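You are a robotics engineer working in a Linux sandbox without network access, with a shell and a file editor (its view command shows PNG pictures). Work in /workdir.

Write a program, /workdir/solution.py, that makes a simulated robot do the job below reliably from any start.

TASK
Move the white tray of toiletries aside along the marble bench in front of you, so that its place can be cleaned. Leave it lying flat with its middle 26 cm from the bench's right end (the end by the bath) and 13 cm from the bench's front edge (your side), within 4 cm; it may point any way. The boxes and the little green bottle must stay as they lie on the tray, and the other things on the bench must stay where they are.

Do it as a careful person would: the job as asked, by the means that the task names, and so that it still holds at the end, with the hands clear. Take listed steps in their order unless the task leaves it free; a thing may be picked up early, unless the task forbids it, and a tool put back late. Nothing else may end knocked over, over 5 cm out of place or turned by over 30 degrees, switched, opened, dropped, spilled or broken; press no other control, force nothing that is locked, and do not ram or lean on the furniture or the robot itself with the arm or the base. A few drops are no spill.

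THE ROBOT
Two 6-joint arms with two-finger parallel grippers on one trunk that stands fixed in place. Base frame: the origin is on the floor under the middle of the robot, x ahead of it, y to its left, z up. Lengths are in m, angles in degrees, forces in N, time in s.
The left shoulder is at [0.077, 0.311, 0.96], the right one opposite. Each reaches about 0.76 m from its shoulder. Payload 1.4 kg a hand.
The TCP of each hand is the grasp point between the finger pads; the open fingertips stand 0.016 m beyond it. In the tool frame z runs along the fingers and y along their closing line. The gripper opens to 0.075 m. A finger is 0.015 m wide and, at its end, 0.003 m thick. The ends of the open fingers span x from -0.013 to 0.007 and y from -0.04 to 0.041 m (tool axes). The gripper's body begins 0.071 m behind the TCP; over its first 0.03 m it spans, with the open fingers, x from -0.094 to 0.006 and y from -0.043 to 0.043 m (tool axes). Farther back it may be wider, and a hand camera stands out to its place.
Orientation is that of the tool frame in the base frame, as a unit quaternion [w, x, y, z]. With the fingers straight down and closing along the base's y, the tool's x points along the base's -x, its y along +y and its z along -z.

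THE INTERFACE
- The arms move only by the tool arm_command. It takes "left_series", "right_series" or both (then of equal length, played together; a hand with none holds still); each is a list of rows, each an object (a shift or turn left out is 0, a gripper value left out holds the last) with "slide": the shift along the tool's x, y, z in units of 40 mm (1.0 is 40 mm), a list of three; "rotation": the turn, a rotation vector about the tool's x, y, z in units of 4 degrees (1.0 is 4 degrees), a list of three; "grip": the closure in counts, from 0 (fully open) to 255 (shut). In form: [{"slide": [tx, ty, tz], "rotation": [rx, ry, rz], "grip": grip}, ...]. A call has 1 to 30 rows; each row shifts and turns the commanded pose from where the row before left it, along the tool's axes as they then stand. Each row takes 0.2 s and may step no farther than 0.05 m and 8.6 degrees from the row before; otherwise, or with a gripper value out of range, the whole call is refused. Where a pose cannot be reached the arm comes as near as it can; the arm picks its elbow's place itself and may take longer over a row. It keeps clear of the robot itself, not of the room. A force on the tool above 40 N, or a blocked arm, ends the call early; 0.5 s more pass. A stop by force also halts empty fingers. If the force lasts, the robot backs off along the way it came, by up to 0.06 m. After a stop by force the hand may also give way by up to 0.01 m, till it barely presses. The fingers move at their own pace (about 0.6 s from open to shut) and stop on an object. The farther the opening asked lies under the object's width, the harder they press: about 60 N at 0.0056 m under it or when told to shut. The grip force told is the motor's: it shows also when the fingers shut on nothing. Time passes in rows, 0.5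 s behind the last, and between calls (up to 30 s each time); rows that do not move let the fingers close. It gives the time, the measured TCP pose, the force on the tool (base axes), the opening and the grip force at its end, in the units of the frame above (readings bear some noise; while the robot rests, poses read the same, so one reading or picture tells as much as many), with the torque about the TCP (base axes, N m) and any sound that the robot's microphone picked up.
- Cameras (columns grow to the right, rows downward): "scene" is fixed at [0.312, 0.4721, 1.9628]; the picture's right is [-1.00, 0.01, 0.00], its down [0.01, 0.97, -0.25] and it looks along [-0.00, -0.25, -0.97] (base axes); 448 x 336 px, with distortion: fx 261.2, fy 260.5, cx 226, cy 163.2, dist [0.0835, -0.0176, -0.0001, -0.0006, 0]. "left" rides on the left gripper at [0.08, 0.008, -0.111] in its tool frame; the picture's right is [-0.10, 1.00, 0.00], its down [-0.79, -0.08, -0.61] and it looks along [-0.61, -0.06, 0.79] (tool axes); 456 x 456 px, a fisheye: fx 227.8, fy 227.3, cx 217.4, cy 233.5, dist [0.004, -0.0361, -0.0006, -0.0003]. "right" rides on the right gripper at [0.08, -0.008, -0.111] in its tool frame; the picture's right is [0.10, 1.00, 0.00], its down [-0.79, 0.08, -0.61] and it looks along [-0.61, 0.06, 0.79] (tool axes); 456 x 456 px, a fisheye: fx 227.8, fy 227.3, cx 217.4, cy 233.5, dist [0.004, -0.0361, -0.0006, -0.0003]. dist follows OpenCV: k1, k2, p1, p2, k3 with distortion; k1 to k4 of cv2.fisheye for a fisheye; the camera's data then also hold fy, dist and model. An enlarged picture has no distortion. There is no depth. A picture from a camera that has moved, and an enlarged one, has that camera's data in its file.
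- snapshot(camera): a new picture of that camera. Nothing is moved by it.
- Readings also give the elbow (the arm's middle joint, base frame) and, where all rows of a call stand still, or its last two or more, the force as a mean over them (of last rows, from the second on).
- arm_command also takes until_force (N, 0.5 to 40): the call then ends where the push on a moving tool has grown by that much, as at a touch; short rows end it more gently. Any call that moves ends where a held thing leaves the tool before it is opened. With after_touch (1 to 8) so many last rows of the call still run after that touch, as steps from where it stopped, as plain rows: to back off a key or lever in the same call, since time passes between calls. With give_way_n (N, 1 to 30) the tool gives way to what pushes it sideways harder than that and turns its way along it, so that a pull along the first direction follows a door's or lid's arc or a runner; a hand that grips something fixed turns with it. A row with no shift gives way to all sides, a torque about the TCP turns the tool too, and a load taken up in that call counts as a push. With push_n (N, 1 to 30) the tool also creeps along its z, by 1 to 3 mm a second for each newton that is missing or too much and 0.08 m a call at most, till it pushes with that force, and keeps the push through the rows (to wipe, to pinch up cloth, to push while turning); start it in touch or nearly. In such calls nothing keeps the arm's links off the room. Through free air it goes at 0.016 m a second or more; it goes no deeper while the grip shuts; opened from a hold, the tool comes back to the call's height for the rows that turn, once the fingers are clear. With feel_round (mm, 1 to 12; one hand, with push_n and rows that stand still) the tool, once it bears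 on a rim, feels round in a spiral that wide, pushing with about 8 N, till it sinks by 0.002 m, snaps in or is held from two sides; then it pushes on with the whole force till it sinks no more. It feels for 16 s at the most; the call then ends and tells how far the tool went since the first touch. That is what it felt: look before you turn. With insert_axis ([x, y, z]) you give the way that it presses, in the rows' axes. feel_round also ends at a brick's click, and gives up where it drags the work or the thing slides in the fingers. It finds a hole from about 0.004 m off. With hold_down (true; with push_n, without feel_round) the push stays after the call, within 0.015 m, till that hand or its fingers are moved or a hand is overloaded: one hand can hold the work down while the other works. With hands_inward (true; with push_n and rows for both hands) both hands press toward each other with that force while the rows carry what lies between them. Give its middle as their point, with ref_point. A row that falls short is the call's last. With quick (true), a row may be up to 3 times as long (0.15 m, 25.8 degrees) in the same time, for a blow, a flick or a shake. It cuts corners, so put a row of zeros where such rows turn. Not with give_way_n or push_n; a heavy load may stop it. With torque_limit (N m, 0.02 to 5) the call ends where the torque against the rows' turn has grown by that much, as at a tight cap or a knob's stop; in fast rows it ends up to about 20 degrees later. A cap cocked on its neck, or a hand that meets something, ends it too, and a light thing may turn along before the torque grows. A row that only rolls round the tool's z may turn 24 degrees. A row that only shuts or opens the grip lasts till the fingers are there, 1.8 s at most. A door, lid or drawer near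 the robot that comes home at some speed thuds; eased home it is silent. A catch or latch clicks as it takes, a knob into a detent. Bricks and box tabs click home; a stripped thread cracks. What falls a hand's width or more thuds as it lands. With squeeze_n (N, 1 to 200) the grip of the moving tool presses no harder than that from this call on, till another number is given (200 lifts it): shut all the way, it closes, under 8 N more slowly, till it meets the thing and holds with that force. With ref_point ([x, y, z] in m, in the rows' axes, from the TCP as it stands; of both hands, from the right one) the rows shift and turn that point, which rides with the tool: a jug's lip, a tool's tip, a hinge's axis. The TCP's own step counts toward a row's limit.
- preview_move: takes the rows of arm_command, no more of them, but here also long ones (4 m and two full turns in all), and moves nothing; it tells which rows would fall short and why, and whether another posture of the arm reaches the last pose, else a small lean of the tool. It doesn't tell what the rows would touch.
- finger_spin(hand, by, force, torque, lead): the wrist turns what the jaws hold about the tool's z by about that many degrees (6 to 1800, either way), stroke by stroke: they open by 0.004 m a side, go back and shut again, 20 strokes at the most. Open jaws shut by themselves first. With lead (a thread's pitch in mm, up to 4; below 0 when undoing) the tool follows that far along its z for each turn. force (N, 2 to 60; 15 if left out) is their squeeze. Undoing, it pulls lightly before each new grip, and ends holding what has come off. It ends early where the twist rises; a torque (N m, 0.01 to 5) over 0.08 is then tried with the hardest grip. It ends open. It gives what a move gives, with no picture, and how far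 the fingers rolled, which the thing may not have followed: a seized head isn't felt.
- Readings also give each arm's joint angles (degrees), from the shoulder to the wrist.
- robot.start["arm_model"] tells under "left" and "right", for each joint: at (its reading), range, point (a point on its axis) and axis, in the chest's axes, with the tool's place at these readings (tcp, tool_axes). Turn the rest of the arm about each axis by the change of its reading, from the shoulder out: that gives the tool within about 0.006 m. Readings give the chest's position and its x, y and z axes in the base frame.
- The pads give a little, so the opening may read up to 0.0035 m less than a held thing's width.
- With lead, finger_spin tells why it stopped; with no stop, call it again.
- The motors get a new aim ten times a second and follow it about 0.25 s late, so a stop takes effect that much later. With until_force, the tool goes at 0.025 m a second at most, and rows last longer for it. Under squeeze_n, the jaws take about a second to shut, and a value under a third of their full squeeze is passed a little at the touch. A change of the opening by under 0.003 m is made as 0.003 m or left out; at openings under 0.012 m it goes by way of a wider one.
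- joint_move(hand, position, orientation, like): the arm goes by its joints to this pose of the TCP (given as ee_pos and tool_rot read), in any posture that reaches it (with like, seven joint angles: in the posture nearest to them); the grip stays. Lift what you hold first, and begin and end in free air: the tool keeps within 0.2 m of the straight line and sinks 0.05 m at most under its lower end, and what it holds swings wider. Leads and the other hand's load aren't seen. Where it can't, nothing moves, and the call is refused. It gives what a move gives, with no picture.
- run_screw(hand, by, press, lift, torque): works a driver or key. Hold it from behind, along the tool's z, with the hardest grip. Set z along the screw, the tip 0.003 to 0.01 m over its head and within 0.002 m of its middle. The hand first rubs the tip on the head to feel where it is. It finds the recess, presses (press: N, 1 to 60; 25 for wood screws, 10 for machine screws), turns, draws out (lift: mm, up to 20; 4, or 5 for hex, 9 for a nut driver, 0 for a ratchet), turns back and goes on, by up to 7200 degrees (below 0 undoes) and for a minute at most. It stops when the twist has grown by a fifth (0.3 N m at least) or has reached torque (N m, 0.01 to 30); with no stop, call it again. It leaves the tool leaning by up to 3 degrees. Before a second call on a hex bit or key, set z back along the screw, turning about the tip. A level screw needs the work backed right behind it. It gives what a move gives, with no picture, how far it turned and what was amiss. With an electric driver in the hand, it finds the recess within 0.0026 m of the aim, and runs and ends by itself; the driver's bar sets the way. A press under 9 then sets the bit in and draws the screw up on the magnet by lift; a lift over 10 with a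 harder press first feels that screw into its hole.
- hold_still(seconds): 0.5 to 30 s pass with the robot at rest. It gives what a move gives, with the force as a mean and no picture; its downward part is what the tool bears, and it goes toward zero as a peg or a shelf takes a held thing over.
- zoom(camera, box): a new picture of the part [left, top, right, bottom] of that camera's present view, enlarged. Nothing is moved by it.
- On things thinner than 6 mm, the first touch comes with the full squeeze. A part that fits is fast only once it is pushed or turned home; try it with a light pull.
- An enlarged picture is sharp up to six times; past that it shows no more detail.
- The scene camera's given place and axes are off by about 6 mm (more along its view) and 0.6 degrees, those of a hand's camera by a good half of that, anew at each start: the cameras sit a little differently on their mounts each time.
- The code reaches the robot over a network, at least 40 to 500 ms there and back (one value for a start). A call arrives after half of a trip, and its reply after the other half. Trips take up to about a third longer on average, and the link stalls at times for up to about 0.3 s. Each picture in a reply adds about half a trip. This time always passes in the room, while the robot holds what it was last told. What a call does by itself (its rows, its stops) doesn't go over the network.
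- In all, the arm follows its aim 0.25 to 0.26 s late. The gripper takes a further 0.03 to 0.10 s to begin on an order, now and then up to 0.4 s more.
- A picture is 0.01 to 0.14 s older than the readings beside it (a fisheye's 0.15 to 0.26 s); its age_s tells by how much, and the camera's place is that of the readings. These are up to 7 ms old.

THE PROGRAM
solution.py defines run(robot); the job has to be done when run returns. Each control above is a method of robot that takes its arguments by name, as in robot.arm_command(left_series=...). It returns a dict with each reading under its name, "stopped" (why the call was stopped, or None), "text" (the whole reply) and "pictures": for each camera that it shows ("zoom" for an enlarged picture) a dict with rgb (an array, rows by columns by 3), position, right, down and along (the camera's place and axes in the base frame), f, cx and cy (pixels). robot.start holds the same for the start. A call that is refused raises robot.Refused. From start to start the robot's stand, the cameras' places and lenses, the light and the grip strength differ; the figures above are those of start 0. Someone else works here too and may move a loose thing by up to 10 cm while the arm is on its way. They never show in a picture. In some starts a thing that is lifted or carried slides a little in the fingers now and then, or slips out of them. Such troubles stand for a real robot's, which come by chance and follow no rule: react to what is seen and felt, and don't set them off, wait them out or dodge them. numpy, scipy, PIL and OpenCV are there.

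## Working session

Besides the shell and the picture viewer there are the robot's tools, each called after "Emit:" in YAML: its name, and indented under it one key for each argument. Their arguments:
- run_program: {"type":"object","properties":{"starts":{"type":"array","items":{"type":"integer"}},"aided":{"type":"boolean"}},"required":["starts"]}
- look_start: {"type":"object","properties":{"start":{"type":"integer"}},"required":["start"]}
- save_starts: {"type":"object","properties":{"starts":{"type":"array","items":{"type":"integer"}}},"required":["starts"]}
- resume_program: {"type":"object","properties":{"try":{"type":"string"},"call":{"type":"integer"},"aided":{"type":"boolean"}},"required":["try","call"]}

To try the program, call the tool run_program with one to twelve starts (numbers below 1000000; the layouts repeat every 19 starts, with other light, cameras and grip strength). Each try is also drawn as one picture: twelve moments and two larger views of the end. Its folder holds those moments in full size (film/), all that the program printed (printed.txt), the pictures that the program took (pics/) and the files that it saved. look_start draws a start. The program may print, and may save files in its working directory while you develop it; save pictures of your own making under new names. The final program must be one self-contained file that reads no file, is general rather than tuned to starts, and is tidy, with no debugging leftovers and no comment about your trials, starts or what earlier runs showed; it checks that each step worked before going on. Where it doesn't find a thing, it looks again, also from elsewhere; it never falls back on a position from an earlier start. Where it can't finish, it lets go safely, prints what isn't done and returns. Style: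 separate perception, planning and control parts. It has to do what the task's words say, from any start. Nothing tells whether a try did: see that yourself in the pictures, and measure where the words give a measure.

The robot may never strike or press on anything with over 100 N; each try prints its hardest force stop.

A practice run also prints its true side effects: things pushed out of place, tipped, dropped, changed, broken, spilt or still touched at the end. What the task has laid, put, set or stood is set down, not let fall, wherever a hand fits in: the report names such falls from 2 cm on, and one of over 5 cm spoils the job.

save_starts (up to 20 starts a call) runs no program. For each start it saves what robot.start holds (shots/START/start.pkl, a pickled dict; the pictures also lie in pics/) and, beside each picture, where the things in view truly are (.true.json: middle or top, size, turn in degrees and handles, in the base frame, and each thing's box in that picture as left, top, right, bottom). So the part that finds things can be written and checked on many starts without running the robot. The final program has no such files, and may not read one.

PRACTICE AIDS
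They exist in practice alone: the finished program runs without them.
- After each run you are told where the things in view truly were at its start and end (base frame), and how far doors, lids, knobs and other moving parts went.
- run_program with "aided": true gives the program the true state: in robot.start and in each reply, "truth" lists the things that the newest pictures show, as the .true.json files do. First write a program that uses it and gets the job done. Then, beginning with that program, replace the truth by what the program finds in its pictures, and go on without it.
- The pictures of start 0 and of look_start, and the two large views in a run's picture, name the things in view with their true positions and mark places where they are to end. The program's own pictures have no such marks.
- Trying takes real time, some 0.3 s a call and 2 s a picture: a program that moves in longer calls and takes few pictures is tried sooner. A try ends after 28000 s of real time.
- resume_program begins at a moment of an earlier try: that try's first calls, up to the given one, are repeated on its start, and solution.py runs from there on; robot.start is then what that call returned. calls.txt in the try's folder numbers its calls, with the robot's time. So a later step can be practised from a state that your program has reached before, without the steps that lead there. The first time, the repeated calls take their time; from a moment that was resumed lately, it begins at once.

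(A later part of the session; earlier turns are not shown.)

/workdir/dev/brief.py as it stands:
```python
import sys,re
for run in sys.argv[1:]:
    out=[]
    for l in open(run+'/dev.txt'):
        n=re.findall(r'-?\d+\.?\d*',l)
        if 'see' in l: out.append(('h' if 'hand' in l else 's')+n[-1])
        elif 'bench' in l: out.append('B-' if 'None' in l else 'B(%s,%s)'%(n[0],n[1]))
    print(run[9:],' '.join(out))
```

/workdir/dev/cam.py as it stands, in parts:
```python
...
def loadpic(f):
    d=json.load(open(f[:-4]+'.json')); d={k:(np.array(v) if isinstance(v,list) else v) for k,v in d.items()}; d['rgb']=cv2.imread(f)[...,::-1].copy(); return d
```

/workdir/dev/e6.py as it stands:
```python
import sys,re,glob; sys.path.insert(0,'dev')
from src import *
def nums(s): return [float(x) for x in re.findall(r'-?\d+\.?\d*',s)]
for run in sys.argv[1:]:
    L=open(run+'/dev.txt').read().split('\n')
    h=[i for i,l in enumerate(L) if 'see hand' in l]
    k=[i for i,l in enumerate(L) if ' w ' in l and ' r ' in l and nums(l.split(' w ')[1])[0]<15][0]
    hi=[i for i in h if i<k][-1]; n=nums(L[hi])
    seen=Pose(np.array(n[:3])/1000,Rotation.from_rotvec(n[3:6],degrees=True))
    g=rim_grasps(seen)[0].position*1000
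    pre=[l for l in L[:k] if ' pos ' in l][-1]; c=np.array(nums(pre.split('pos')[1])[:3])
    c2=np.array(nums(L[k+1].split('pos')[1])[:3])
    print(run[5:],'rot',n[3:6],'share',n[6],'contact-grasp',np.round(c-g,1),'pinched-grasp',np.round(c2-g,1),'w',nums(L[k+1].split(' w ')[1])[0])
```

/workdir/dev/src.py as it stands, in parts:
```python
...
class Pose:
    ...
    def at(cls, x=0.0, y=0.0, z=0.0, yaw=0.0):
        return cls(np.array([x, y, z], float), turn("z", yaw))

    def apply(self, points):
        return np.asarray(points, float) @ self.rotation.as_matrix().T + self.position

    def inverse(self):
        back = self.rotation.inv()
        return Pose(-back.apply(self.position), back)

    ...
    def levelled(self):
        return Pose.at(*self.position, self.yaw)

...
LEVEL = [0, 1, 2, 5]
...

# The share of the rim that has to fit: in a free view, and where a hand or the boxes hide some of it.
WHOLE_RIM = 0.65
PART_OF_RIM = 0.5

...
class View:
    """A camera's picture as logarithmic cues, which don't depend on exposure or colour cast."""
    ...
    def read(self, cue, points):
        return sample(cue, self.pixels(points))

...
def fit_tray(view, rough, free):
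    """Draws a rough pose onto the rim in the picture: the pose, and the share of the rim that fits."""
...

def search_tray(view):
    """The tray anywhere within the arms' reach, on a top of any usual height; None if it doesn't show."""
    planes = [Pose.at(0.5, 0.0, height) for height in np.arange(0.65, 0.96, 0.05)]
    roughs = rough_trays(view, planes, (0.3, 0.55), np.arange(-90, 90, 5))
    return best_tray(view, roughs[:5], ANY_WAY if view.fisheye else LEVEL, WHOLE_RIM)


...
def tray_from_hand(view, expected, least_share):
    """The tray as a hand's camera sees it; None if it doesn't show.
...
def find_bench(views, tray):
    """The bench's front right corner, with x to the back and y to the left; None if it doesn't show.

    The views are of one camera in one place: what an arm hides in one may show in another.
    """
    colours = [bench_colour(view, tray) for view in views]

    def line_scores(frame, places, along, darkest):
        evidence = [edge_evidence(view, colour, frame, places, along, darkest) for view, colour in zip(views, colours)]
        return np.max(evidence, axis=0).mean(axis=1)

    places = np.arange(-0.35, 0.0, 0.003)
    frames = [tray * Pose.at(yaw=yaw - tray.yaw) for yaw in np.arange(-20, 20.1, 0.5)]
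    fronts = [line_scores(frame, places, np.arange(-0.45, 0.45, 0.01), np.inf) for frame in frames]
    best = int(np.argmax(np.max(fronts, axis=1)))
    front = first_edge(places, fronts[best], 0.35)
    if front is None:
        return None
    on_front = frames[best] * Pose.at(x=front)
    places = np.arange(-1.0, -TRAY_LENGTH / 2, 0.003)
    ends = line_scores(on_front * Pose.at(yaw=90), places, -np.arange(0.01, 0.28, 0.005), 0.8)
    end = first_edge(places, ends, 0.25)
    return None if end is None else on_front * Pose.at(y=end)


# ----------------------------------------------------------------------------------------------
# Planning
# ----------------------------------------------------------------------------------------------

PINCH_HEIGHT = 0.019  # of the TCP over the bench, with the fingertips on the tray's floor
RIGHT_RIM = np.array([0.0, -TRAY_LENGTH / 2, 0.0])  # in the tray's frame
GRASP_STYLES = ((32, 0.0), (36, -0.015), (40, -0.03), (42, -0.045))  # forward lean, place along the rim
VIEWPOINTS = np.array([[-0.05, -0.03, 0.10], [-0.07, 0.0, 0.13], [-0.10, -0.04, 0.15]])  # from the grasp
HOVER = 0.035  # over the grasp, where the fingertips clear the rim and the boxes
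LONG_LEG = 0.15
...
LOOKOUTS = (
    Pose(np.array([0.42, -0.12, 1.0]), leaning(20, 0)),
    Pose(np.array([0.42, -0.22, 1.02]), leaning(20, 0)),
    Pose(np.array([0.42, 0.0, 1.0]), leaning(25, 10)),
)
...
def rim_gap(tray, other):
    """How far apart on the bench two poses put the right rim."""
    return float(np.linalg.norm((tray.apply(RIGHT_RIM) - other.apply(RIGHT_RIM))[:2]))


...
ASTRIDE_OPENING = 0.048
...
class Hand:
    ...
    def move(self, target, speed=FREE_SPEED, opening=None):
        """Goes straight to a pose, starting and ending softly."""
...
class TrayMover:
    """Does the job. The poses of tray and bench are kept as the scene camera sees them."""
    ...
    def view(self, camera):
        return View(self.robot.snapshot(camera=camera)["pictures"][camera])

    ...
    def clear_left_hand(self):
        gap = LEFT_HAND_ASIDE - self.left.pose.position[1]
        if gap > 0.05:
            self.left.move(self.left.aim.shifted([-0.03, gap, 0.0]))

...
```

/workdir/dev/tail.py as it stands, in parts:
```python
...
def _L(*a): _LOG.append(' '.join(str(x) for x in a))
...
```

```bash
cd /workdir && python3 dev/brief.py runs/019_*; python3 dev/e6.py runs/019_*; awk 'length>120' dev/src.py | wc -l; python3 -m pyflakes dev/src.py 2>&1 | head; sed -n '/^class TrayMover/,$p' dev/src.py
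```

```text
start210 s0.97 B(360.,-416.7) s0.98 h0.88 B(355.,-416.) s0.90 h0.54 s0.89 s0.90 s0.92 s0.96
start315 s0.98 B- s0.98 B- h0.86 B(346.5,-450.4) s0.99 h0.86 B(354.7,-443.2) s0.89 h0.54 s0.88 s0.88 s0.87 s0.96
start327 s0.99 B- s0.98 B(339.7,-438.7) s1.00 h0.88 B(339.7,-439.) s0.94 h0.59 s0.90 s0.91 s0.86 s0.96
start353 s0.98 B(351.3,-414.7) s0.98 h0.93 B(351.4,-415.2) s0.94 h0.60 s0.89 s0.91 s0.89 s0.95
start359 s1.00 B- s0.99 B- h0.74 B(401.3,-385.7) s0.93 h0.91 B- s0.87 h0.65 s0.86 s0.89 s0.90 s0.96
start375 s0.95 B- s0.93 B- h0.90 B(376.7,-397.) s0.93 h0.84 B- s0.88 h0.59 s0.85 s0.83 s0.90 s0.97
019_start210 rot [2.2, -1.1, 1.9] share 0.54 contact-grasp [1.4 1.8 4.1] pinched-grasp [4.1 3.9 0.3] w 4.5
019_start315 rot [-1.7, 1.2, 1.1] share 0.54 contact-grasp [1.8 2.5 5.5] pinched-grasp [4.3 3.4 0.1] w 4.4
019_start327 rot [-1.0, -3.1, 5.3] share 0.59 contact-grasp [3.4 0.8 7.2] pinched-grasp [5.2 4.3 3.2] w 4.3
019_start353 rot [-2.3, 1.8, 0.1] share 0.6 contact-grasp [1.2 1.  7.8] pinched-grasp [3.7 3.8 2.9] w 4.4
019_start359 rot [2.9, -1.9, -1.6] share 0.65 contact-grasp [ 2.6 -0.1  3. ] pinched-grasp [ 4.5  2.2 -0.8] w 4.6
019_start375 rot [1.0, 1.3, -1.0] share 0.59 contact-grasp [ 2.4 -0.9  7.5] pinched-grasp [3.9 1.9 3.9] w 4.7
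0
python3.13: No module named pyflakes
class TrayMover:
    """Does the job. The poses of tray and bench are kept as the scene camera sees them."""

    def __init__(self, robot):
        self.robot = robot
        self.left = Hand(robot, "left")
        self.right = Hand(robot, "right")
        self.tray = None
        self.bench = None
        self.scenes = []

    def view(self, camera):
        return View(self.robot.snapshot(camera=camera)["pictures"][camera])

    def do_job(self):
        """Gives how far from the goal the tray is left."""
        self.clear_left_hand()
        self.survey()
        for aside in ATTEMPTS:
            if goal_miss(self.tray, self.bench) < GOAL_TOLERANCE / 2:
                break
            try:
                self.pinch_rim(self.approach().shifted([0.0, aside, 0.0]))
                self.slide()
            except Setback as setback:
                print(f"Starting over: {setback}.")
            self.let_go()
            if self.track(self.tray) is None:
                self.survey()
        return goal_miss(self.tray, self.bench)

    def clear_left_hand(self):
        gap = LEFT_HAND_ASIDE - self.left.pose.position[1]
        if gap > 0.05:
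            self.left.move(self.left.aim.shifted([-0.03, gap, 0.0]))

    def survey(self):
        """Finds the tray and the bench's corner: with the scene camera, else with the hand's from some lookouts."""
        self.scenes = []
        for lookout in (None,) + LOOKOUTS:
            if lookout:
                self.right.move(lookout, opening=ASTRIDE_OPENING)
            self.scenes.append(self.view("scene"))
            tray = search_tray(self.scenes[-1])
            bench = tray and find_bench(self.scenes, tray)
            if lookout and not bench:
                close = self.view("right")
                seen = search_tray(close)
                corner = seen and find_bench([close], seen)
                if corner:
                    tray = tray or seen.levelled()
                    bench = tray * seen.inverse() * corner
            if bench:
                self.tray, self.bench = tray, bench
                return
        raise GiveUp("the tray or the bench's corner wasn't found")

    def confirm_bench(self):
        """Looks at the bench's corner again, now that the arm hides another part of it."""
        self.bench = find_bench(self.scenes + [self.view("scene")], self.tray) or self.bench

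    def track(self, expected):
        """Looks for the tray near a pose. Gives how far from there its right rim is, or None if it doesn't show."""
        seen = track_tray(self.view("scene"), expected)
        self.tray = seen or expected
        return seen and rim_gap(seen, expected)

    def check_unmoved(self, by):
        if (self.track(self.tray) or 0.0) > by:
            raise Setback("the tray has moved")

    def choose_grasp(self, tray):
        """The first grasp that the arm reaches with some length to spare."""
        for grasp in rim_grasps(tray):
            if self.right.reaches(grasp.shifted(VIEWPOINTS[0]), grasp.shifted([0.015, 0.015, HOVER]), grasp):
                return grasp
        raise GiveUp("the tray's rim is out of reach")

    def sight_tray(self):
        """Takes the hand's camera to where it sees the whole tray. Gives the tray as it appears from there."""
        rough = self.choose_grasp(self.tray)
        for viewpoint in VIEWPOINTS:
            self.right.move(rough.shifted(viewpoint), opening=ASTRIDE_OPENING)
            self.check_unmoved(0.03)
            seen = tray_from_hand(self.view("right"), self.tray, WHOLE_RIM)
            if seen and rim_gap(seen, self.tray) < 0.06:
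                return seen
        raise Setback("the hand's camera didn't find the tray where it was")

    def approach(self):
        """Brings the open fingers just over the rim and looks once more from there. Gives the grasp."""
        seen = self.sight_tray()
        self.confirm_bench()
        grasp = self.choose_grasp(seen)
        self.right.move(grasp.shifted(HOVER * UP), 2 * GENTLE_SPEED)
        self.check_unmoved(0.008)
        close = tray_from_hand(self.view("right"), seen, PART_OF_RIM)
        return close * seen.inverse() * grasp if close and rim_gap(close, seen) < 0.02 else grasp

    def pinch_rim(self, grasp):
        hand = self.right
        hand.move(grasp.shifted(0.012 * UP), GENTLE_SPEED)
        hand.feel_down(0.05)
        if hand.pose.position[2] > grasp.position[2] + TRAY_HEIGHT:
            raise Setback("the fingers came down on something")
        self.check_unmoved(0.008)
        hand.ease_fingers(0.0125)
        hand.squeeze(PINCH_FORCE)
        self.check_hold()
        hand.move(hand.aim.shifted((hand.pose.position[2] - PRELOAD - hand.aim.position[2]) * UP), GENTLE_SPEED)

    def check_hold(self):
        if not RIM_OPENINGS[0] < self.right.opening < RIM_OPENINGS[1]:
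            raise Setback("the fingers don't hold the rim")

    def slide(self):
        hand = self.right
        for _ in range(LEGS):
            if goal_miss(self.tray, self.bench) < GOAL_TOLERANCE / 5:
                return
            stop = next_stop(self.tray, self.bench)
            hand.move(drawing_pose(hand.aim, self.tray, stop), GENTLE_SPEED)
            self.check_hold()
            if (self.track(stop) or 0.0) > 0.05:
                raise Setback("the tray doesn't follow the hand")

    def let_go(self):
        """Takes the strain off the arm, so that it doesn't spring against the tray, opens and draws back."""
        hand = self.right
        if hand.pose.position[2] > self.tray.position[2] + 0.09:
            return
        hand.move(Pose(hand.pose.position, hand.aim.rotation), GENTLE_SPEED)
        hand.ease_fingers(RELEASE_OPENING)
        hand.move(hand.aim * Pose.at(z=-0.04), GENTLE_SPEED)
        hand.move(hand.aim * Pose.at(z=-0.12))


def run(robot):
    mover = TrayMover(robot)
    try:
        miss = mover.do_job()
    except (GiveUp, Setback, robot.Refused) as trouble:
        print(f"Not done, the tray isn't known to be in its place: {trouble}.")
        if mover.tray:
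            with suppress(Setback, robot.Refused):
                mover.let_go()
        return
    verdict = "Done" if miss < GOAL_TOLERANCE else "Not done"
    print(f"{verdict}: the tray's middle lies {100 * miss:.1f} cm from its place.")
```

```bash
cd /workdir && cat > dev/tail4.py <<'EOF'

def run(robot):
    m=TrayMover(robot); m.clear_left_hand()
    for lookout in LOOKOUTS:
        m.right.move(lookout,opening=ASTRIDE_OPENING); v=m.view('right')
        t=search_tray(v); b=t and find_bench([v],t)
        _L('RESULT',b and (b.inverse().apply(t.position)[:2]-[0.12,0.54])*1000)
    open('dev.txt','w').write('\n'.join(_LOG)+'\n')
EOF
cat dev/src.py dev/tail.py dev/tail4.py > solution.py
```

```text
(no output)
```

Emit:
run_program:
  starts: [323,334,370,208,359,340,361,305]
  aided: true

```text
start 323: the program ran to its end; ended at 14 s after 6 calls; force stops 0; side effects: none; picture: runs/020_start323/film.png
truly, at the start (base frame, m): amenity tray middle [0.47, 0.15, 0.808], turned -90.0 degrees; front strip top [0.478, 0.172, 0.8], turned -90.0 degrees; comb box flap middle [0.412, 0.26, 0.806], turned to 62.0 degrees (shut 0.0, open 88.0); dental kit box flap middle [0.45, 0.264, 0.813], turned to 0.0 degrees (shut 0.0, open 88.0); shampoo miniature middle [0.515, 0.267, 0.813], turned -90.0 degrees; comb box middle [0.42, 0.161, 0.808], turned -86.0 degrees; lid middle [0.537, 0.266, 0.813], turned -90.0 degrees; dental kit box middle [0.458, 0.169, 0.813], turned -86.0 degrees; soap box middle [0.52, 0.226, 0.811], turned -95.0 degrees; shower cap box middle [0.521, 0.17, 0.811], turned -95.0 degrees; empty soap box middle [0.637, -0.125, 0.808], turned -87.0 degrees; empty soap box flap middle [0.635, -0.092, 0.804], turned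 to 62.0 degrees (shut 0.0, open 88.0)
truly, at the end (base frame, m): amenity tray middle [0.47, 0.15, 0.808], turned -90.0 degrees; front strip top [0.478, 0.172, 0.8], turned -90.0 degrees; comb box middle [0.42, 0.161, 0.808], turned -86.0 degrees; dental kit box middle [0.458, 0.169, 0.813], turned -86.0 degrees; shower cap box middle [0.521, 0.17, 0.811], turned -95.0 degrees; empty soap box flap middle [0.635, -0.092, 0.804], turned to 62.0 degrees (shut 0.0, open 88.0); soap box middle [0.52, 0.226, 0.811], turned -95.0 degrees; empty soap box middle [0.637, -0.125, 0.808], turned -87.0 degrees; comb box flap middle [0.412, 0.26, 0.806], turned to 62.0 degrees (shut 0.0, open 88.0); dental kit box flap middle [0.45, 0.264, 0.813], turned to 0.0 degrees (shut 0.0, open 88.0); shampoo miniature middle [0.515, 0.267, 0.813], turned -90.0 degrees; lid middle [0.537, 0.266, 0.813], turned -90.0 degrees; nail brush middle [0.695, 0.13, 0.817], turned -96.0 degrees; shower cap box flap middle [0.707, -0.088, 0.808], turned to 0.0 degrees (shut 0.0, open 88.0); shower cap box middle [0.705, -0.115, 0.808], turned -94.0 degrees; glass cloth middle [0.745, 0.003, 0.811], its own corners [[0.684, 0.064, 0.803], [0.68, 0.053, 0.808], [0.666, 0.044, 0.811], [0.687, 0.065, 0.818]], 28% lying open
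truly, parts that move: comb box flap turns from 0 (shut) to 88 (open) degrees: 62 at the start, 62 to 62 on the way, 62 at the end; dental kit box flap turns from 0 (shut) to 88 (open) degrees: 0 at the start, 0 to 0 on the way, 0 at the end; empty soap box flap turns from 0 (shut) to 88 (open) degrees: 62 at the start, 62 to 62 on the way, 62 at the end; shower cap box flap turns from 0 (shut) to 88 (open) degrees: 0 at the start, 0 to 0 on the way, 0 at the end

start 334: the program ran to its end; ended at 14 s after 6 calls; force stops 0; side effects: none; picture: runs/020_start334/film.png
truly, at the start (base frame, m): amenity tray middle [0.47, 0.1, 0.808], turned -90.0 degrees; front strip top [0.478, 0.122, 0.8], turned -90.0 degrees; comb box flap middle [0.412, 0.21, 0.806], turned to 62.0 degrees (shut 0.0, open 88.0); comb box middle [0.42, 0.111, 0.808], turned -86.0 degrees; dental kit box flap middle [0.45, 0.214, 0.813], turned to 0.0 degrees (shut 0.0, open 88.0); dental kit box middle [0.458, 0.119, 0.813], turned -86.0 degrees; shampoo miniature middle [0.515, 0.217, 0.813], turned -90.0 degrees; shower cap box middle [0.521, 0.12, 0.811], turned -95.0 degrees; empty soap box flap middle [0.635, -0.142, 0.804], turned to 62.0 degrees (shut 0.0, open 88.0); empty soap box middle [0.637, -0.175, 0.808], turned -87.0 degrees; lid middle [0.537, 0.216, 0.813], turned -90.0 degrees; soap box middle [0.52, 0.176, 0.811], turned -95.0 degrees; shower cap box middle [0.705, -0.165, 0.808], turned -94.0 degrees; shower cap box flap middle [0.707, -0.138, 0.808], turned to 0.0 degrees (shut 0.0, open 88.0)
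truly, at the end (base frame, m): amenity tray middle [0.47, 0.1, 0.808], turned -90.0 degrees; front strip top [0.478, 0.122, 0.8], turned -90.0 degrees; comb box middle [0.42, 0.111, 0.808], turned -86.0 degrees; dental kit box middle [0.458, 0.119, 0.813], turned -86.0 degrees; shower cap box middle [0.521, 0.12, 0.811], turned -95.0 degrees; soap box middle [0.52, 0.176, 0.811], turned -95.0 degrees; comb box flap middle [0.412, 0.21, 0.806], turned to 62.0 degrees (shut 0.0, open 88.0); dental kit box flap middle [0.45, 0.214, 0.813], turned to 0.0 degrees (shut 0.0, open 88.0); shampoo miniature middle [0.515, 0.217, 0.813], turned -90.0 degrees; lid middle [0.537, 0.216, 0.813], turned -90.0 degrees; empty soap box flap middle [0.635, -0.142, 0.804], turned to 62.0 degrees (shut 0.0, open 88.0); nail brush middle [0.695, 0.08, 0.817], turned -96.0 degrees; empty soap box middle [0.637, -0.175, 0.808], turned -87.0 degrees; basin plug middle [0.69, 0.165, 0.813], turned -90.0 degrees; shower cap box flap middle [0.707, -0.138, 0.808], turned to 0.0 degrees (shut 0.0, open 88.0); glass cloth middle [0.745, -0.047, 0.811], its own corners [[0.684, 0.014, 0.803], [0.68, 0.003, 0.808], [0.666, -0.006, 0.811], [0.687, 0.015, 0.818]], 28% lying open
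truly, parts that move: comb box flap turns from 0 (shut) to 88 (open) degrees: 62 at the start, 62 to 62 on the way, 62 at the end; dental kit box flap turns from 0 (shut) to 88 (open) degrees: 0 at the start, 0 to 0 on the way, 0 at the end; empty soap box flap turns from 0 (shut) to 88 (open) degrees: 62 at the start, 62 to 62 on the way, 62 at the end; shower cap box flap turns from 0 (shut) to 88 (open) degrees: 0 at the start, 0 to 0 on the way, 0 at the end

start 370: the program ran to its end; ended at 12 s after 6 calls; force stops 0; side effects: none; picture: runs/020_start370/film.png
truly, at the start (base frame, m): amenity tray middle [0.47, 0.1, 0.808], turned -90.0 degrees; front strip top [0.478, 0.122, 0.8], turned -90.0 degrees; comb box middle [0.42, 0.111, 0.808], turned -86.0 degrees; comb box flap middle [0.412, 0.21, 0.806], turned to 62.0 degrees (shut 0.0, open 88.0); dental kit box middle [0.458, 0.119, 0.813], turned -86.0 degrees; dental kit box flap middle [0.45, 0.214, 0.813], turned to 0.0 degrees (shut 0.0, open 88.0); shower cap box middle [0.521, 0.12, 0.811], turned -95.0 degrees; shampoo miniature middle [0.515, 0.217, 0.813], turned -90.0 degrees; empty soap box flap middle [0.635, -0.142, 0.804], turned to 62.0 degrees (shut 0.0, open 88.0); empty soap box middle [0.637, -0.175, 0.808], turned -87.0 degrees; lid middle [0.537, 0.216, 0.813], turned -90.0 degrees; soap box middle [0.52, 0.176, 0.811], turned -95.0 degrees; shower cap box flap middle [0.707, -0.138, 0.808], turned to 0.0 degrees (shut 0.0, open 88.0); shower cap box middle [0.705, -0.165, 0.808], turned -94.0 degrees; tumbler middle [0.695, -0.28, 0.846], turned -90.0 degrees
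truly, at the end (base frame, m): amenity tray middle [0.47, 0.1, 0.808], turned -90.0 degrees; front strip top [0.478, 0.122, 0.8], turned -90.0 degrees; comb box middle [0.42, 0.111, 0.808], turned -86.0 degrees; dental kit box middle [0.458, 0.119, 0.813], turned -86.0 degrees; shower cap box middle [0.521, 0.12, 0.811], turned -95.0 degrees; soap box middle [0.52, 0.176, 0.811], turned -95.0 degrees; dental kit box flap middle [0.45, 0.214, 0.813], turned to 0.0 degrees (shut 0.0, open 88.0); comb box flap middle [0.412, 0.21, 0.806], turned to 62.0 degrees (shut 0.0, open 88.0); shampoo miniature middle [0.515, 0.217, 0.813], turned -90.0 degrees; lid middle [0.537, 0.216, 0.813], turned -90.0 degrees; empty soap box flap middle [0.635, -0.142, 0.804], turned to 62.0 degrees (shut 0.0, open 88.0); empty soap box middle [0.637, -0.175, 0.808], turned -87.0 degrees; nail brush middle [0.695, 0.08, 0.817], turned -96.0 degrees; shower cap box flap middle [0.707, -0.138, 0.808], turned to 0.0 degrees (shut 0.0, open 88.0); basin plug middle [0.69, 0.165, 0.813], turned -90.0 degrees; glass cloth middle [0.745, -0.047, 0.811], its own corners [[0.684, 0.014, 0.803], [0.68, 0.003, 0.808], [0.666, -0.006, 0.811], [0.687, 0.015, 0.818]], 28% lying open
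truly, parts that move: comb box flap turns from 0 (shut) to 88 (open) degrees: 62 at the start, 62 to 62 on the way, 62 at the end; dental kit box flap turns from 0 (shut) to 88 (open) degrees: 0 at the start, 0 to 0 on the way, 0 at the end; empty soap box flap turns from 0 (shut) to 88 (open) degrees: 62 at the start, 62 to 62 on the way, 62 at the end; shower cap box flap turns from 0 (shut) to 88 (open) degrees: 0 at the start, 0 to 0 on the way, 0 at the end

start 208: the program ran to its end; ended at 13 s after 6 calls; force stops 0; side effects: none; picture: runs/020_start208/film.png
truly, at the start (base frame, m): amenity tray middle [0.52, 0.15, 0.808], turned -90.0 degrees; front strip top [0.528, 0.172, 0.8], turned -90.0 degrees; comb box flap middle [0.462, 0.26, 0.806], turned to 62.0 degrees (shut 0.0, open 88.0); comb box middle [0.47, 0.161, 0.808], turned -86.0 degrees; shampoo miniature middle [0.565, 0.266, 0.813], turned -90.0 degrees; dental kit box middle [0.508, 0.169, 0.813], turned -86.0 degrees; lid middle [0.587, 0.266, 0.813], turned -90.0 degrees; soap box middle [0.57, 0.226, 0.811], turned -95.0 degrees; shower cap box middle [0.571, 0.17, 0.811], turned -95.0 degrees
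truly, at the end (base frame, m): amenity tray middle [0.52, 0.15, 0.808], turned -90.0 degrees; front strip top [0.528, 0.172, 0.8], turned -90.0 degrees; comb box middle [0.47, 0.161, 0.808], turned -86.0 degrees; dental kit box middle [0.508, 0.169, 0.813], turned -86.0 degrees; shower cap box middle [0.571, 0.17, 0.811], turned -95.0 degrees; comb box flap middle [0.462, 0.26, 0.806], turned to 62.0 degrees (shut 0.0, open 88.0); soap box middle [0.57, 0.226, 0.811], turned -95.0 degrees; empty soap box flap middle [0.685, -0.092, 0.804], turned to 62.0 degrees (shut 0.0, open 88.0); shampoo miniature middle [0.565, 0.266, 0.813], turned -90.0 degrees; empty soap box middle [0.687, -0.125, 0.808], turned -87.0 degrees; lid middle [0.587, 0.266, 0.813], turned -90.0 degrees; nail brush middle [0.745, 0.13, 0.817], turned -96.0 degrees; shower cap box flap middle [0.757, -0.088, 0.808], turned to 0.0 degrees (shut 0.0, open 88.0); shower cap box middle [0.755, -0.115, 0.808], turned -94.0 degrees; glass cloth middle [0.795, 0.003, 0.811], its own corners [[0.734, 0.064, 0.803], [0.73, 0.053, 0.808], [0.716, 0.044, 0.811], [0.737, 0.065, 0.818]], 28% lying open; basin plug middle [0.74, 0.215, 0.813], turned -90.0 degrees
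truly, parts that move: comb box flap turns from 0 (shut) to 88 (open) degrees: 62 at the start, 62 to 62 on the way, 62 at the end; empty soap box flap turns from 0 (shut) to 88 (open) degrees: 62 at the start, 62 to 62 on the way, 62 at the end; shower cap box flap turns from 0 (shut) to 88 (open) degrees: 0 at the start, 0 to 0 on the way, 0 at the end

start 359: the program ran to its end; ended at 17 s after 7 calls; force stops 0; side effects: none; picture: runs/020_start359/film.png
truly, at the start (base frame, m): amenity tray middle [0.52, 0.15, 0.808], turned -90.0 degrees; front strip top [0.528, 0.172, 0.8], turned -90.0 degrees; comb box middle [0.47, 0.161, 0.808], turned -86.0 degrees; comb box flap middle [0.462, 0.26, 0.806], turned to 62.0 degrees (shut 0.0, open 88.0); dental kit box middle [0.508, 0.169, 0.813], turned -86.0 degrees; shower cap box middle [0.571, 0.17, 0.811], turned -95.0 degrees; soap box middle [0.57, 0.226, 0.811], turned -95.0 degrees; shampoo miniature middle [0.565, 0.266, 0.813], turned -90.0 degrees; lid middle [0.587, 0.266, 0.813], turned -90.0 degrees
truly, at the end (base frame, m): amenity tray middle [0.52, 0.15, 0.808], turned -90.0 degrees; front strip top [0.528, 0.172, 0.8], turned -90.0 degrees; comb box middle [0.47, 0.161, 0.808], turned -86.0 degrees; dental kit box middle [0.508, 0.169, 0.813], turned -86.0 degrees; shower cap box middle [0.571, 0.17, 0.811], turned -95.0 degrees; comb box flap middle [0.462, 0.26, 0.806], turned to 62.0 degrees (shut 0.0, open 88.0); soap box middle [0.57, 0.226, 0.811], turned -95.0 degrees; empty soap box flap middle [0.685, -0.092, 0.804], turned to 62.0 degrees (shut 0.0, open 88.0); empty soap box middle [0.687, -0.125, 0.808], turned -87.0 degrees; shampoo miniature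 middle [0.565, 0.266, 0.813], turned -90.0 degrees; lid middle [0.587, 0.266, 0.813], turned -90.0 degrees; nail brush middle [0.745, 0.13, 0.817], turned -96.0 degrees; shower cap box middle [0.755, -0.115, 0.808], turned -94.0 degrees; glass cloth middle [0.795, 0.003, 0.811], its own corners [[0.734, 0.064, 0.803], [0.73, 0.053, 0.808], [0.716, 0.044, 0.811], [0.737, 0.065, 0.818]], 28% lying open; tumbler middle [0.745, -0.23, 0.846], turned -90.0 degrees; basin plug middle [0.74, 0.215, 0.813], turned -90.0 degrees
truly, parts that move: comb box flap turns from 0 (shut) to 88 (open) degrees: 62 at the start, 62 to 62 on the way, 62 at the end; empty soap box flap turns from 0 (shut) to 88 (open) degrees: 62 at the start, 62 to 62 on the way, 62 at the end

start 340: the program ran to its end; ended at 13 s after 6 calls; force stops 0; side effects: none; picture: runs/020_start340/film.png
truly, at the start (base frame, m): amenity tray middle [0.52, 0.15, 0.808], turned -90.0 degrees; front strip top [0.528, 0.172, 0.8], turned -90.0 degrees; comb box flap middle [0.462, 0.26, 0.806], turned to 62.0 degrees (shut 0.0, open 88.0); comb box middle [0.47, 0.161, 0.808], turned -86.0 degrees; shampoo miniature middle [0.565, 0.266, 0.813], turned -90.0 degrees; dental kit box middle [0.508, 0.169, 0.813], turned -86.0 degrees; lid middle [0.587, 0.266, 0.813], turned -90.0 degrees; empty soap box middle [0.687, -0.125, 0.808], turned -87.0 degrees; empty soap box flap middle [0.685, -0.092, 0.804], turned to 62.0 degrees (shut 0.0, open 88.0); soap box middle [0.57, 0.226, 0.811], turned -95.0 degrees; shower cap box middle [0.571, 0.17, 0.811], turned -95.0 degrees
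truly, at the end (base frame, m): amenity tray middle [0.52, 0.15, 0.808], turned -90.0 degrees; front strip top [0.528, 0.172, 0.8], turned -90.0 degrees; comb box middle [0.47, 0.161, 0.808], turned -86.0 degrees; dental kit box middle [0.508, 0.169, 0.813], turned -86.0 degrees; shower cap box middle [0.571, 0.17, 0.811], turned -95.0 degrees; comb box flap middle [0.462, 0.26, 0.806], turned to 62.0 degrees (shut 0.0, open 88.0); soap box middle [0.57, 0.226, 0.811], turned -95.0 degrees; empty soap box flap middle [0.685, -0.092, 0.804], turned to 62.0 degrees (shut 0.0, open 88.0); empty soap box middle [0.687, -0.125, 0.808], turned -87.0 degrees; shampoo miniature middle [0.565, 0.266, 0.813], turned -90.0 degrees; lid middle [0.587, 0.266, 0.813], turned -90.0 degrees; shower cap box flap middle [0.757, -0.088, 0.808], turned to 0.0 degrees (shut 0.0, open 88.0); nail brush middle [0.745, 0.13, 0.817], turned -96.0 degrees; shower cap box middle [0.755, -0.115, 0.808], turned -94.0 degrees; glass cloth middle [0.795, 0.003, 0.811], its own corners [[0.734, 0.064, 0.803], [0.73, 0.053, 0.808], [0.716, 0.044, 0.811], [0.737, 0.065, 0.818]], 28% lying open; tumbler middle [0.745, -0.23, 0.846], turned -90.0 degrees
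truly, parts that move: comb box flap turns from 0 (shut) to 88 (open) degrees: 62 at the start, 62 to 62 on the way, 62 at the end; empty soap box flap turns from 0 (shut) to 88 (open) degrees: 62 at the start, 62 to 62 on the way, 62 at the end; shower cap box flap turns from 0 (shut) to 88 (open) degrees: 0 at the start, 0 to 0 on the way, 0 at the end

start 361: the program ran to its end; ended at 12 s after 6 calls; force stops 0; side effects: none; picture: runs/020_start361/film.png
truly, at the start (base frame, m): amenity tray middle [0.47, 0.15, 0.808], turned -90.0 degrees; front strip top [0.478, 0.172, 0.8], turned -90.0 degrees; comb box middle [0.42, 0.161, 0.808], turned -86.0 degrees; comb box flap middle [0.412, 0.26, 0.806], turned to 62.0 degrees (shut 0.0, open 88.0); dental kit box middle [0.458, 0.169, 0.813], turned -86.0 degrees; dental kit box flap middle [0.45, 0.264, 0.813], turned to 0.0 degrees (shut 0.0, open 88.0); empty soap box flap middle [0.635, -0.092, 0.804], turned to 62.0 degrees (shut 0.0, open 88.0); empty soap box middle [0.637, -0.125, 0.808], turned -87.0 degrees; shower cap box middle [0.521, 0.17, 0.811], turned -95.0 degrees; shampoo miniature middle [0.515, 0.267, 0.813], turned -90.0 degrees; lid middle [0.537, 0.266, 0.813], turned -90.0 degrees; soap box middle [0.52, 0.226, 0.811], turned -95.0 degrees; shower cap box middle [0.705, -0.115, 0.808], turned -94.0 degrees; shower cap box flap middle [0.707, -0.088, 0.808], turned to 0.0 degrees (shut 0.0, open 88.0); tumbler middle [0.695, -0.23, 0.846], turned -90.0 degrees; toilet roll on the holder middle [0.473, -0.27, 0.604], turned -90.0 degrees
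truly, at the end (base frame, m): amenity tray middle [0.47, 0.15, 0.808], turned -90.0 degrees; front strip top [0.478, 0.172, 0.8], turned -90.0 degrees; comb box middle [0.42, 0.161, 0.808], turned -86.0 degrees; dental kit box middle [0.458, 0.169, 0.813], turned -86.0 degrees; shower cap box middle [0.521, 0.17, 0.811], turned -95.0 degrees; empty soap box flap middle [0.635, -0.092, 0.804], turned to 62.0 degrees (shut 0.0, open 88.0); soap box middle [0.52, 0.226, 0.811], turned -95.0 degrees; empty soap box middle [0.637, -0.125, 0.808], turned -87.0 degrees; comb box flap middle [0.412, 0.26, 0.806], turned to 62.0 degrees (shut 0.0, open 88.0); dental kit box flap middle [0.45, 0.264, 0.813], turned to 0.0 degrees (shut 0.0, open 88.0); shampoo miniature middle [0.515, 0.267, 0.813], turned -90.0 degrees; lid middle [0.537, 0.266, 0.813], turned -90.0 degrees; nail brush middle [0.695, 0.13, 0.817], turned -96.0 degrees; shower cap box flap middle [0.707, -0.088, 0.808], turned to 0.0 degrees (shut 0.0, open 88.0); shower cap box middle [0.705, -0.115, 0.808], turned -94.0 degrees; glass cloth middle [0.745, 0.003, 0.811], its own corners [[0.684, 0.064, 0.803], [0.68, 0.053, 0.808], [0.666, 0.044, 0.811], [0.687, 0.065, 0.818]], 28% lying open
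truly, parts that move: comb box flap turns from 0 (shut) to 88 (open) degrees: 62 at the start, 62 to 62 on the way, 62 at the end; dental kit box flap turns from 0 (shut) to 88 (open) degrees: 0 at the start, 0 to 0 on the way, 0 at the end; empty soap box flap turns from 0 (shut) to 88 (open) degrees: 62 at the start, 62 to 62 on the way, 62 at the end; shower cap box flap turns from 0 (shut) to 88 (open) degrees: 0 at the start, 0 to 0 on the way, 0 at the end

start 305: the program ran to its end; ended at 14 s after 6 calls; force stops 0; side effects: none; picture: runs/020_start305/film.png
truly, at the start (base frame, m): amenity tray middle [0.47, 0.1, 0.808], turned -90.0 degrees; front strip top [0.478, 0.122, 0.8], turned -90.0 degrees; comb box flap middle [0.412, 0.21, 0.806], turned to 62.0 degrees (shut 0.0, open 88.0); comb box middle [0.42, 0.111, 0.808], turned -86.0 degrees; dental kit box flap middle [0.45, 0.214, 0.813], turned to 0.0 degrees (shut 0.0, open 88.0); dental kit box middle [0.458, 0.119, 0.813], turned -86.0 degrees; shampoo miniature middle [0.515, 0.217, 0.813], turned -90.0 degrees; empty soap box flap middle [0.635, -0.142, 0.804], turned to 62.0 degrees (shut 0.0, open 88.0); empty soap box middle [0.637, -0.175, 0.808], turned -87.0 degrees; shower cap box middle [0.521, 0.12, 0.811], turned -95.0 degrees; lid middle [0.537, 0.216, 0.813], turned -90.0 degrees; soap box middle [0.52, 0.176, 0.811], turned -95.0 degrees; shower cap box middle [0.705, -0.165, 0.808], turned -94.0 degrees; tumbler middle [0.695, -0.28, 0.846], turned -90.0 degrees; shower cap box flap middle [0.707, -0.138, 0.808], turned to 0.0 degrees (shut 0.0, open 88.0); toilet roll on the holder middle [0.473, -0.32, 0.604], turned -90.0 degrees
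truly, at the end (base frame, m): amenity tray middle [0.47, 0.1, 0.808], turned -90.0 degrees; front strip top [0.478, 0.122, 0.8], turned -90.0 degrees; comb box middle [0.42, 0.111, 0.808], turned -86.0 degrees; dental kit box middle [0.458, 0.119, 0.813], turned -86.0 degrees; shower cap box middle [0.521, 0.12, 0.811], turned -95.0 degrees; soap box middle [0.52, 0.176, 0.811], turned -95.0 degrees; dental kit box flap middle [0.45, 0.214, 0.813], turned to 0.0 degrees (shut 0.0, open 88.0); comb box flap middle [0.412, 0.21, 0.806], turned to 62.0 degrees (shut 0.0, open 88.0); shampoo miniature middle [0.515, 0.217, 0.813], turned -90.0 degrees; lid middle [0.537, 0.216, 0.813], turned -90.0 degrees; empty soap box flap middle [0.635, -0.142, 0.804], turned to 62.0 degrees (shut 0.0, open 88.0); empty soap box middle [0.637, -0.175, 0.808], turned -87.0 degrees; nail brush middle [0.695, 0.08, 0.817], turned -96.0 degrees; shower cap box flap middle [0.707, -0.138, 0.808], turned to 0.0 degrees (shut 0.0, open 88.0); basin plug middle [0.69, 0.165, 0.813], turned -90.0 degrees; glass cloth middle [0.745, -0.047, 0.811], its own corners [[0.684, 0.014, 0.803], [0.68, 0.003, 0.808], [0.666, -0.006, 0.811], [0.687, 0.015, 0.818]], 28% lying open
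truly, parts that move: comb box flap turns from 0 (shut) to 88 (open) degrees: 62 at the start, 62 to 62 on the way, 62 at the end; dental kit box flap turns from 0 (shut) to 88 (open) degrees: 0 at the start, 0 to 0 on the way, 0 at the end; empty soap box flap turns from 0 (shut) to 88 (open) degrees: 62 at the start, 62 to 62 on the way, 62 at the end; shower cap box flap turns from 0 (shut) to 88 (open) degrees: 0 at the start, 0 to 0 on the way, 0 at the end
```

```bash
cd /workdir && for d in runs/020_*; do echo -n "${d:9}: "; grep -E "see|RESULT" $d/dev.txt | awk '/see/{printf "%s ",$NF} /RESULT/{$1=""; printf "%s | ",$0}'; echo; done
```

```text
start208: 0.93  [0.7 5. ] | 0.90  [1. 0.4] | 0.87  [-0.5 9.6] | 
start305: 0.95  [-0.8 10.3] | 0.64  None | 0.98  None | 
start323: 0.95  [0.5 7.6] | 0.77  [-2.9 3.1] | 0.96  None | 
start334: 0.94  [-1.5 3.1] | 0.82  [ 3.2 -14.3] | 0.94  None | 
start340: 0.66  [ 9.2 90.7] | 0.83  [-0. 1.] | 0.85  [-0.5 3. ] | 
start359: 0.92  [0.8 4.5] | 0.94  [-1.9 2.5] | 0.89  [-0.8 11.1] | 
start361: 0.88  [-2.3 -2.5] | 0.75  [-3.7 -0.7] | 0.84  None | 
start370: 0.91  [-0.8 -0.1] | 0.91  [-1.8 2.8] | 0.98  None | 
```

```bash
cd /workdir && cat > dev/e11.py <<'EOF'
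import sys,glob,re; sys.path.insert(0,'dev')
import cam,src; from src import *
L=[]
def bt(v,r,f,l):
    t,s=max((fit_tray(v,x,f) for x in r),key=lambda q:q[1]); L.append(s); return t
src.best_tray=bt
def err(v,t):
    b=find_bench([v],t); return None if not b else np.round((b.inverse().apply(t.position)[:2]-[0.12,0.54])*1000).astype(int)
for run in sys.argv[1:]:
    sc=search_tray(View(cam.loadpic(run+'/pics/000_scene.png'))); print(run[9:],end=': ')
    for f in sorted(glob.glob(run+'/pics/*_right.png'))[1:]:
        v=View(cam.loadpic(f)); a=search_tray(v); sa=L[-1]; b=tray_from_hand(v,sc,0); sb=L[-1]
        print('%.2f g%d %s / %.2f g%d %s'%(sa,1000*rim_gap(a,sc),err(v,a),sb,1000*rim_gap(b,sc),err(v,b)),end=' | ')
    print()
EOF
ls -d runs/020_* | OMP_NUM_THREADS=1 xargs -n 4 -P 2 python3 dev/e11.py
```

```text
start208: 0.93 g11 [1 5] / 0.93 g12 [1 4] | 0.90 g10 [1 0] / 0.90 g10 [1 1] | 0.87 g16 [-1 10] / 0.93 g11 [0 2] | 
start305: 0.95 g13 [-1 10] / 0.96 g13 [-1  9] | 0.64 g9 [  6 -14] / 0.73 g25 [ -8 -29] | 0.98 g17 None / 0.98 g17 None | 
start323: 0.95 g14 [1 8] / 0.96 g14 [1 8] | 0.77 g15 [-3  3] / 0.77 g15 [-3  3] | 0.96 g14 None / 0.97 g14 None | 
start334: 0.94 g19 [-1  3] / 0.94 g19 [-2  3] | 0.82 g20 [  3 -14] / 0.83 g21 [  3 -16] | 0.94 g21 None / 0.99 g16 None | 
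start340: 0.66 g147 [ 9 91] / 0.93 g29 [0 2] | 0.83 g35 [0 1] / 0.85 g35 [0 2] | 0.85 g22 [0 3] / 0.85 g22 [0 5] | 
start359: 0.92 g18 [1 4] / 0.92 g18 [1 5] | 0.94 g21 [-2  2] / 0.94 g21 [-2  3] | 0.89 g14 [-1 11] / 0.95 g19 [0 6] | 
start361: 0.88 g28 [-2 -2] / 0.88 g28 [-2 -2] | 0.75 g27 [-4 -1] / 0.76 g27 [-4 -1] | 0.84 g30 None / 0.89 g25 None | 
start370: 0.91 g10 [-1  0] / 0.93 g10 [-1  0] | 0.91 g8 [-2  3] / 0.91 g8 [-2  3] | 0.98 g13 None / 0.98 g13 None | 
```

```bash
cd /workdir && python3 - <<'EOF'
s=open('dev/src.py').read()
s=s.replace('''# The share of the rim that has to fit: in a free view, and where a hand or the boxes hide some of it.
WHOLE_RIM = 0.65
''','''# The share of the rim that has to fit: to measure the bench by it, in a free view, and where some of it is hidden.
CLEAR_RIM = 0.75
WHOLE_RIM = 0.65
''')
s=s.replace("def search_tray(view):","def search_tray(view, least_share=WHOLE_RIM):")
s=s.replace("ANY_WAY if view.fisheye else LEVEL, WHOLE_RIM)","ANY_WAY if view.fisheye else LEVEL, least_share)")
s=s.replace('''    return None if end is None else on_front * Pose.at(y=end)
''','''    return None if end is None else on_front * Pose.at(y=end)


def layout_from_hand(view, tray):
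    """The tray and the bench's corner by a hand's camera, tied to the tray's pose if that is already known."""
    seen = tray_from_hand(view, tray, CLEAR_RIM) if tray else search_tray(view, CLEAR_RIM)
    corner = seen and find_bench([view], seen)
    if not corner:
        return tray, None
    tray = tray or seen.levelled()
    return tray, tray * seen.inverse() * corner
''')
old=s[s.index('                close = self.view("right")\n                seen = search_tray(close)'):s.index('            if bench:\n                self.tray, self.bench')]
s=s.replace(old,'''                tray, bench = layout_from_hand(self.view("right"), tray)
''')
open('dev/src.py','w').write(s)
EOF
cat > dev/e12.py <<'EOF'
import sys,glob; sys.path.insert(0,'dev')
import cam; from src import *
for run in sys.argv[1:]:
    sc=search_tray(View(cam.loadpic(run+'/pics/000_scene.png'))); v=View(cam.loadpic(sorted(glob.glob(run+'/pics/*_right.png'))[1]))
    print(run[9:],[b and np.round((b.inverse().apply(t.position)[:2]-[0.12,0.54])*1000).tolist() for t,b in (layout_from_hand(v,sc),layout_from_hand(v,None))])
EOF
ls -d runs/020_* | OMP_NUM_THREADS=1 xargs -n 4 -P 2 python3 dev/e12.py; cp dev/src.py solution.py; awk 'length>120' solution.py; wc -l solution.py; grep -nE "open\(|truth|start[0-9]|_L\(" solution.py; md5sum solution.py
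cat > dev/check.py <<'EOF'
import sys,glob,re
print(open(sys.argv[1]+'/printed.txt').read()[:300]); print(glob.glob(sys.argv[1]+'/*'))
EOF
python3 dev/check.py runs/019_start210
```

```text
start340 [[0.0, 2.0], None]
start359 [[1.0, 5.0], [1.0, 4.0]]
start361 [[-2.0, -2.0], [-2.0, -2.0]]
start370 [[-1.0, -0.0], [-1.0, -0.0]]
start208 [[1.0, 4.0], [1.0, 5.0]]
start305 [[-1.0, 9.0], [-1.0, 10.0]]
start323 [[1.0, 8.0], [1.0, 8.0]]
start334 [[-2.0, 3.0], [-1.0, 3.0]]
673 solution.py
3e1d96f2bdaf1a5a5828346a1182cab2  solution.py
Done: the tray's middle lies 0.6 cm from its place.

['runs/019_start210/film', 'runs/019_start210/dev.txt', 'runs/019_start210/calls.txt', 'runs/019_start210/solution.py', 'runs/019_start210/printed.txt', 'runs/019_start210/pics', 'runs/019_start210/film.png']
```

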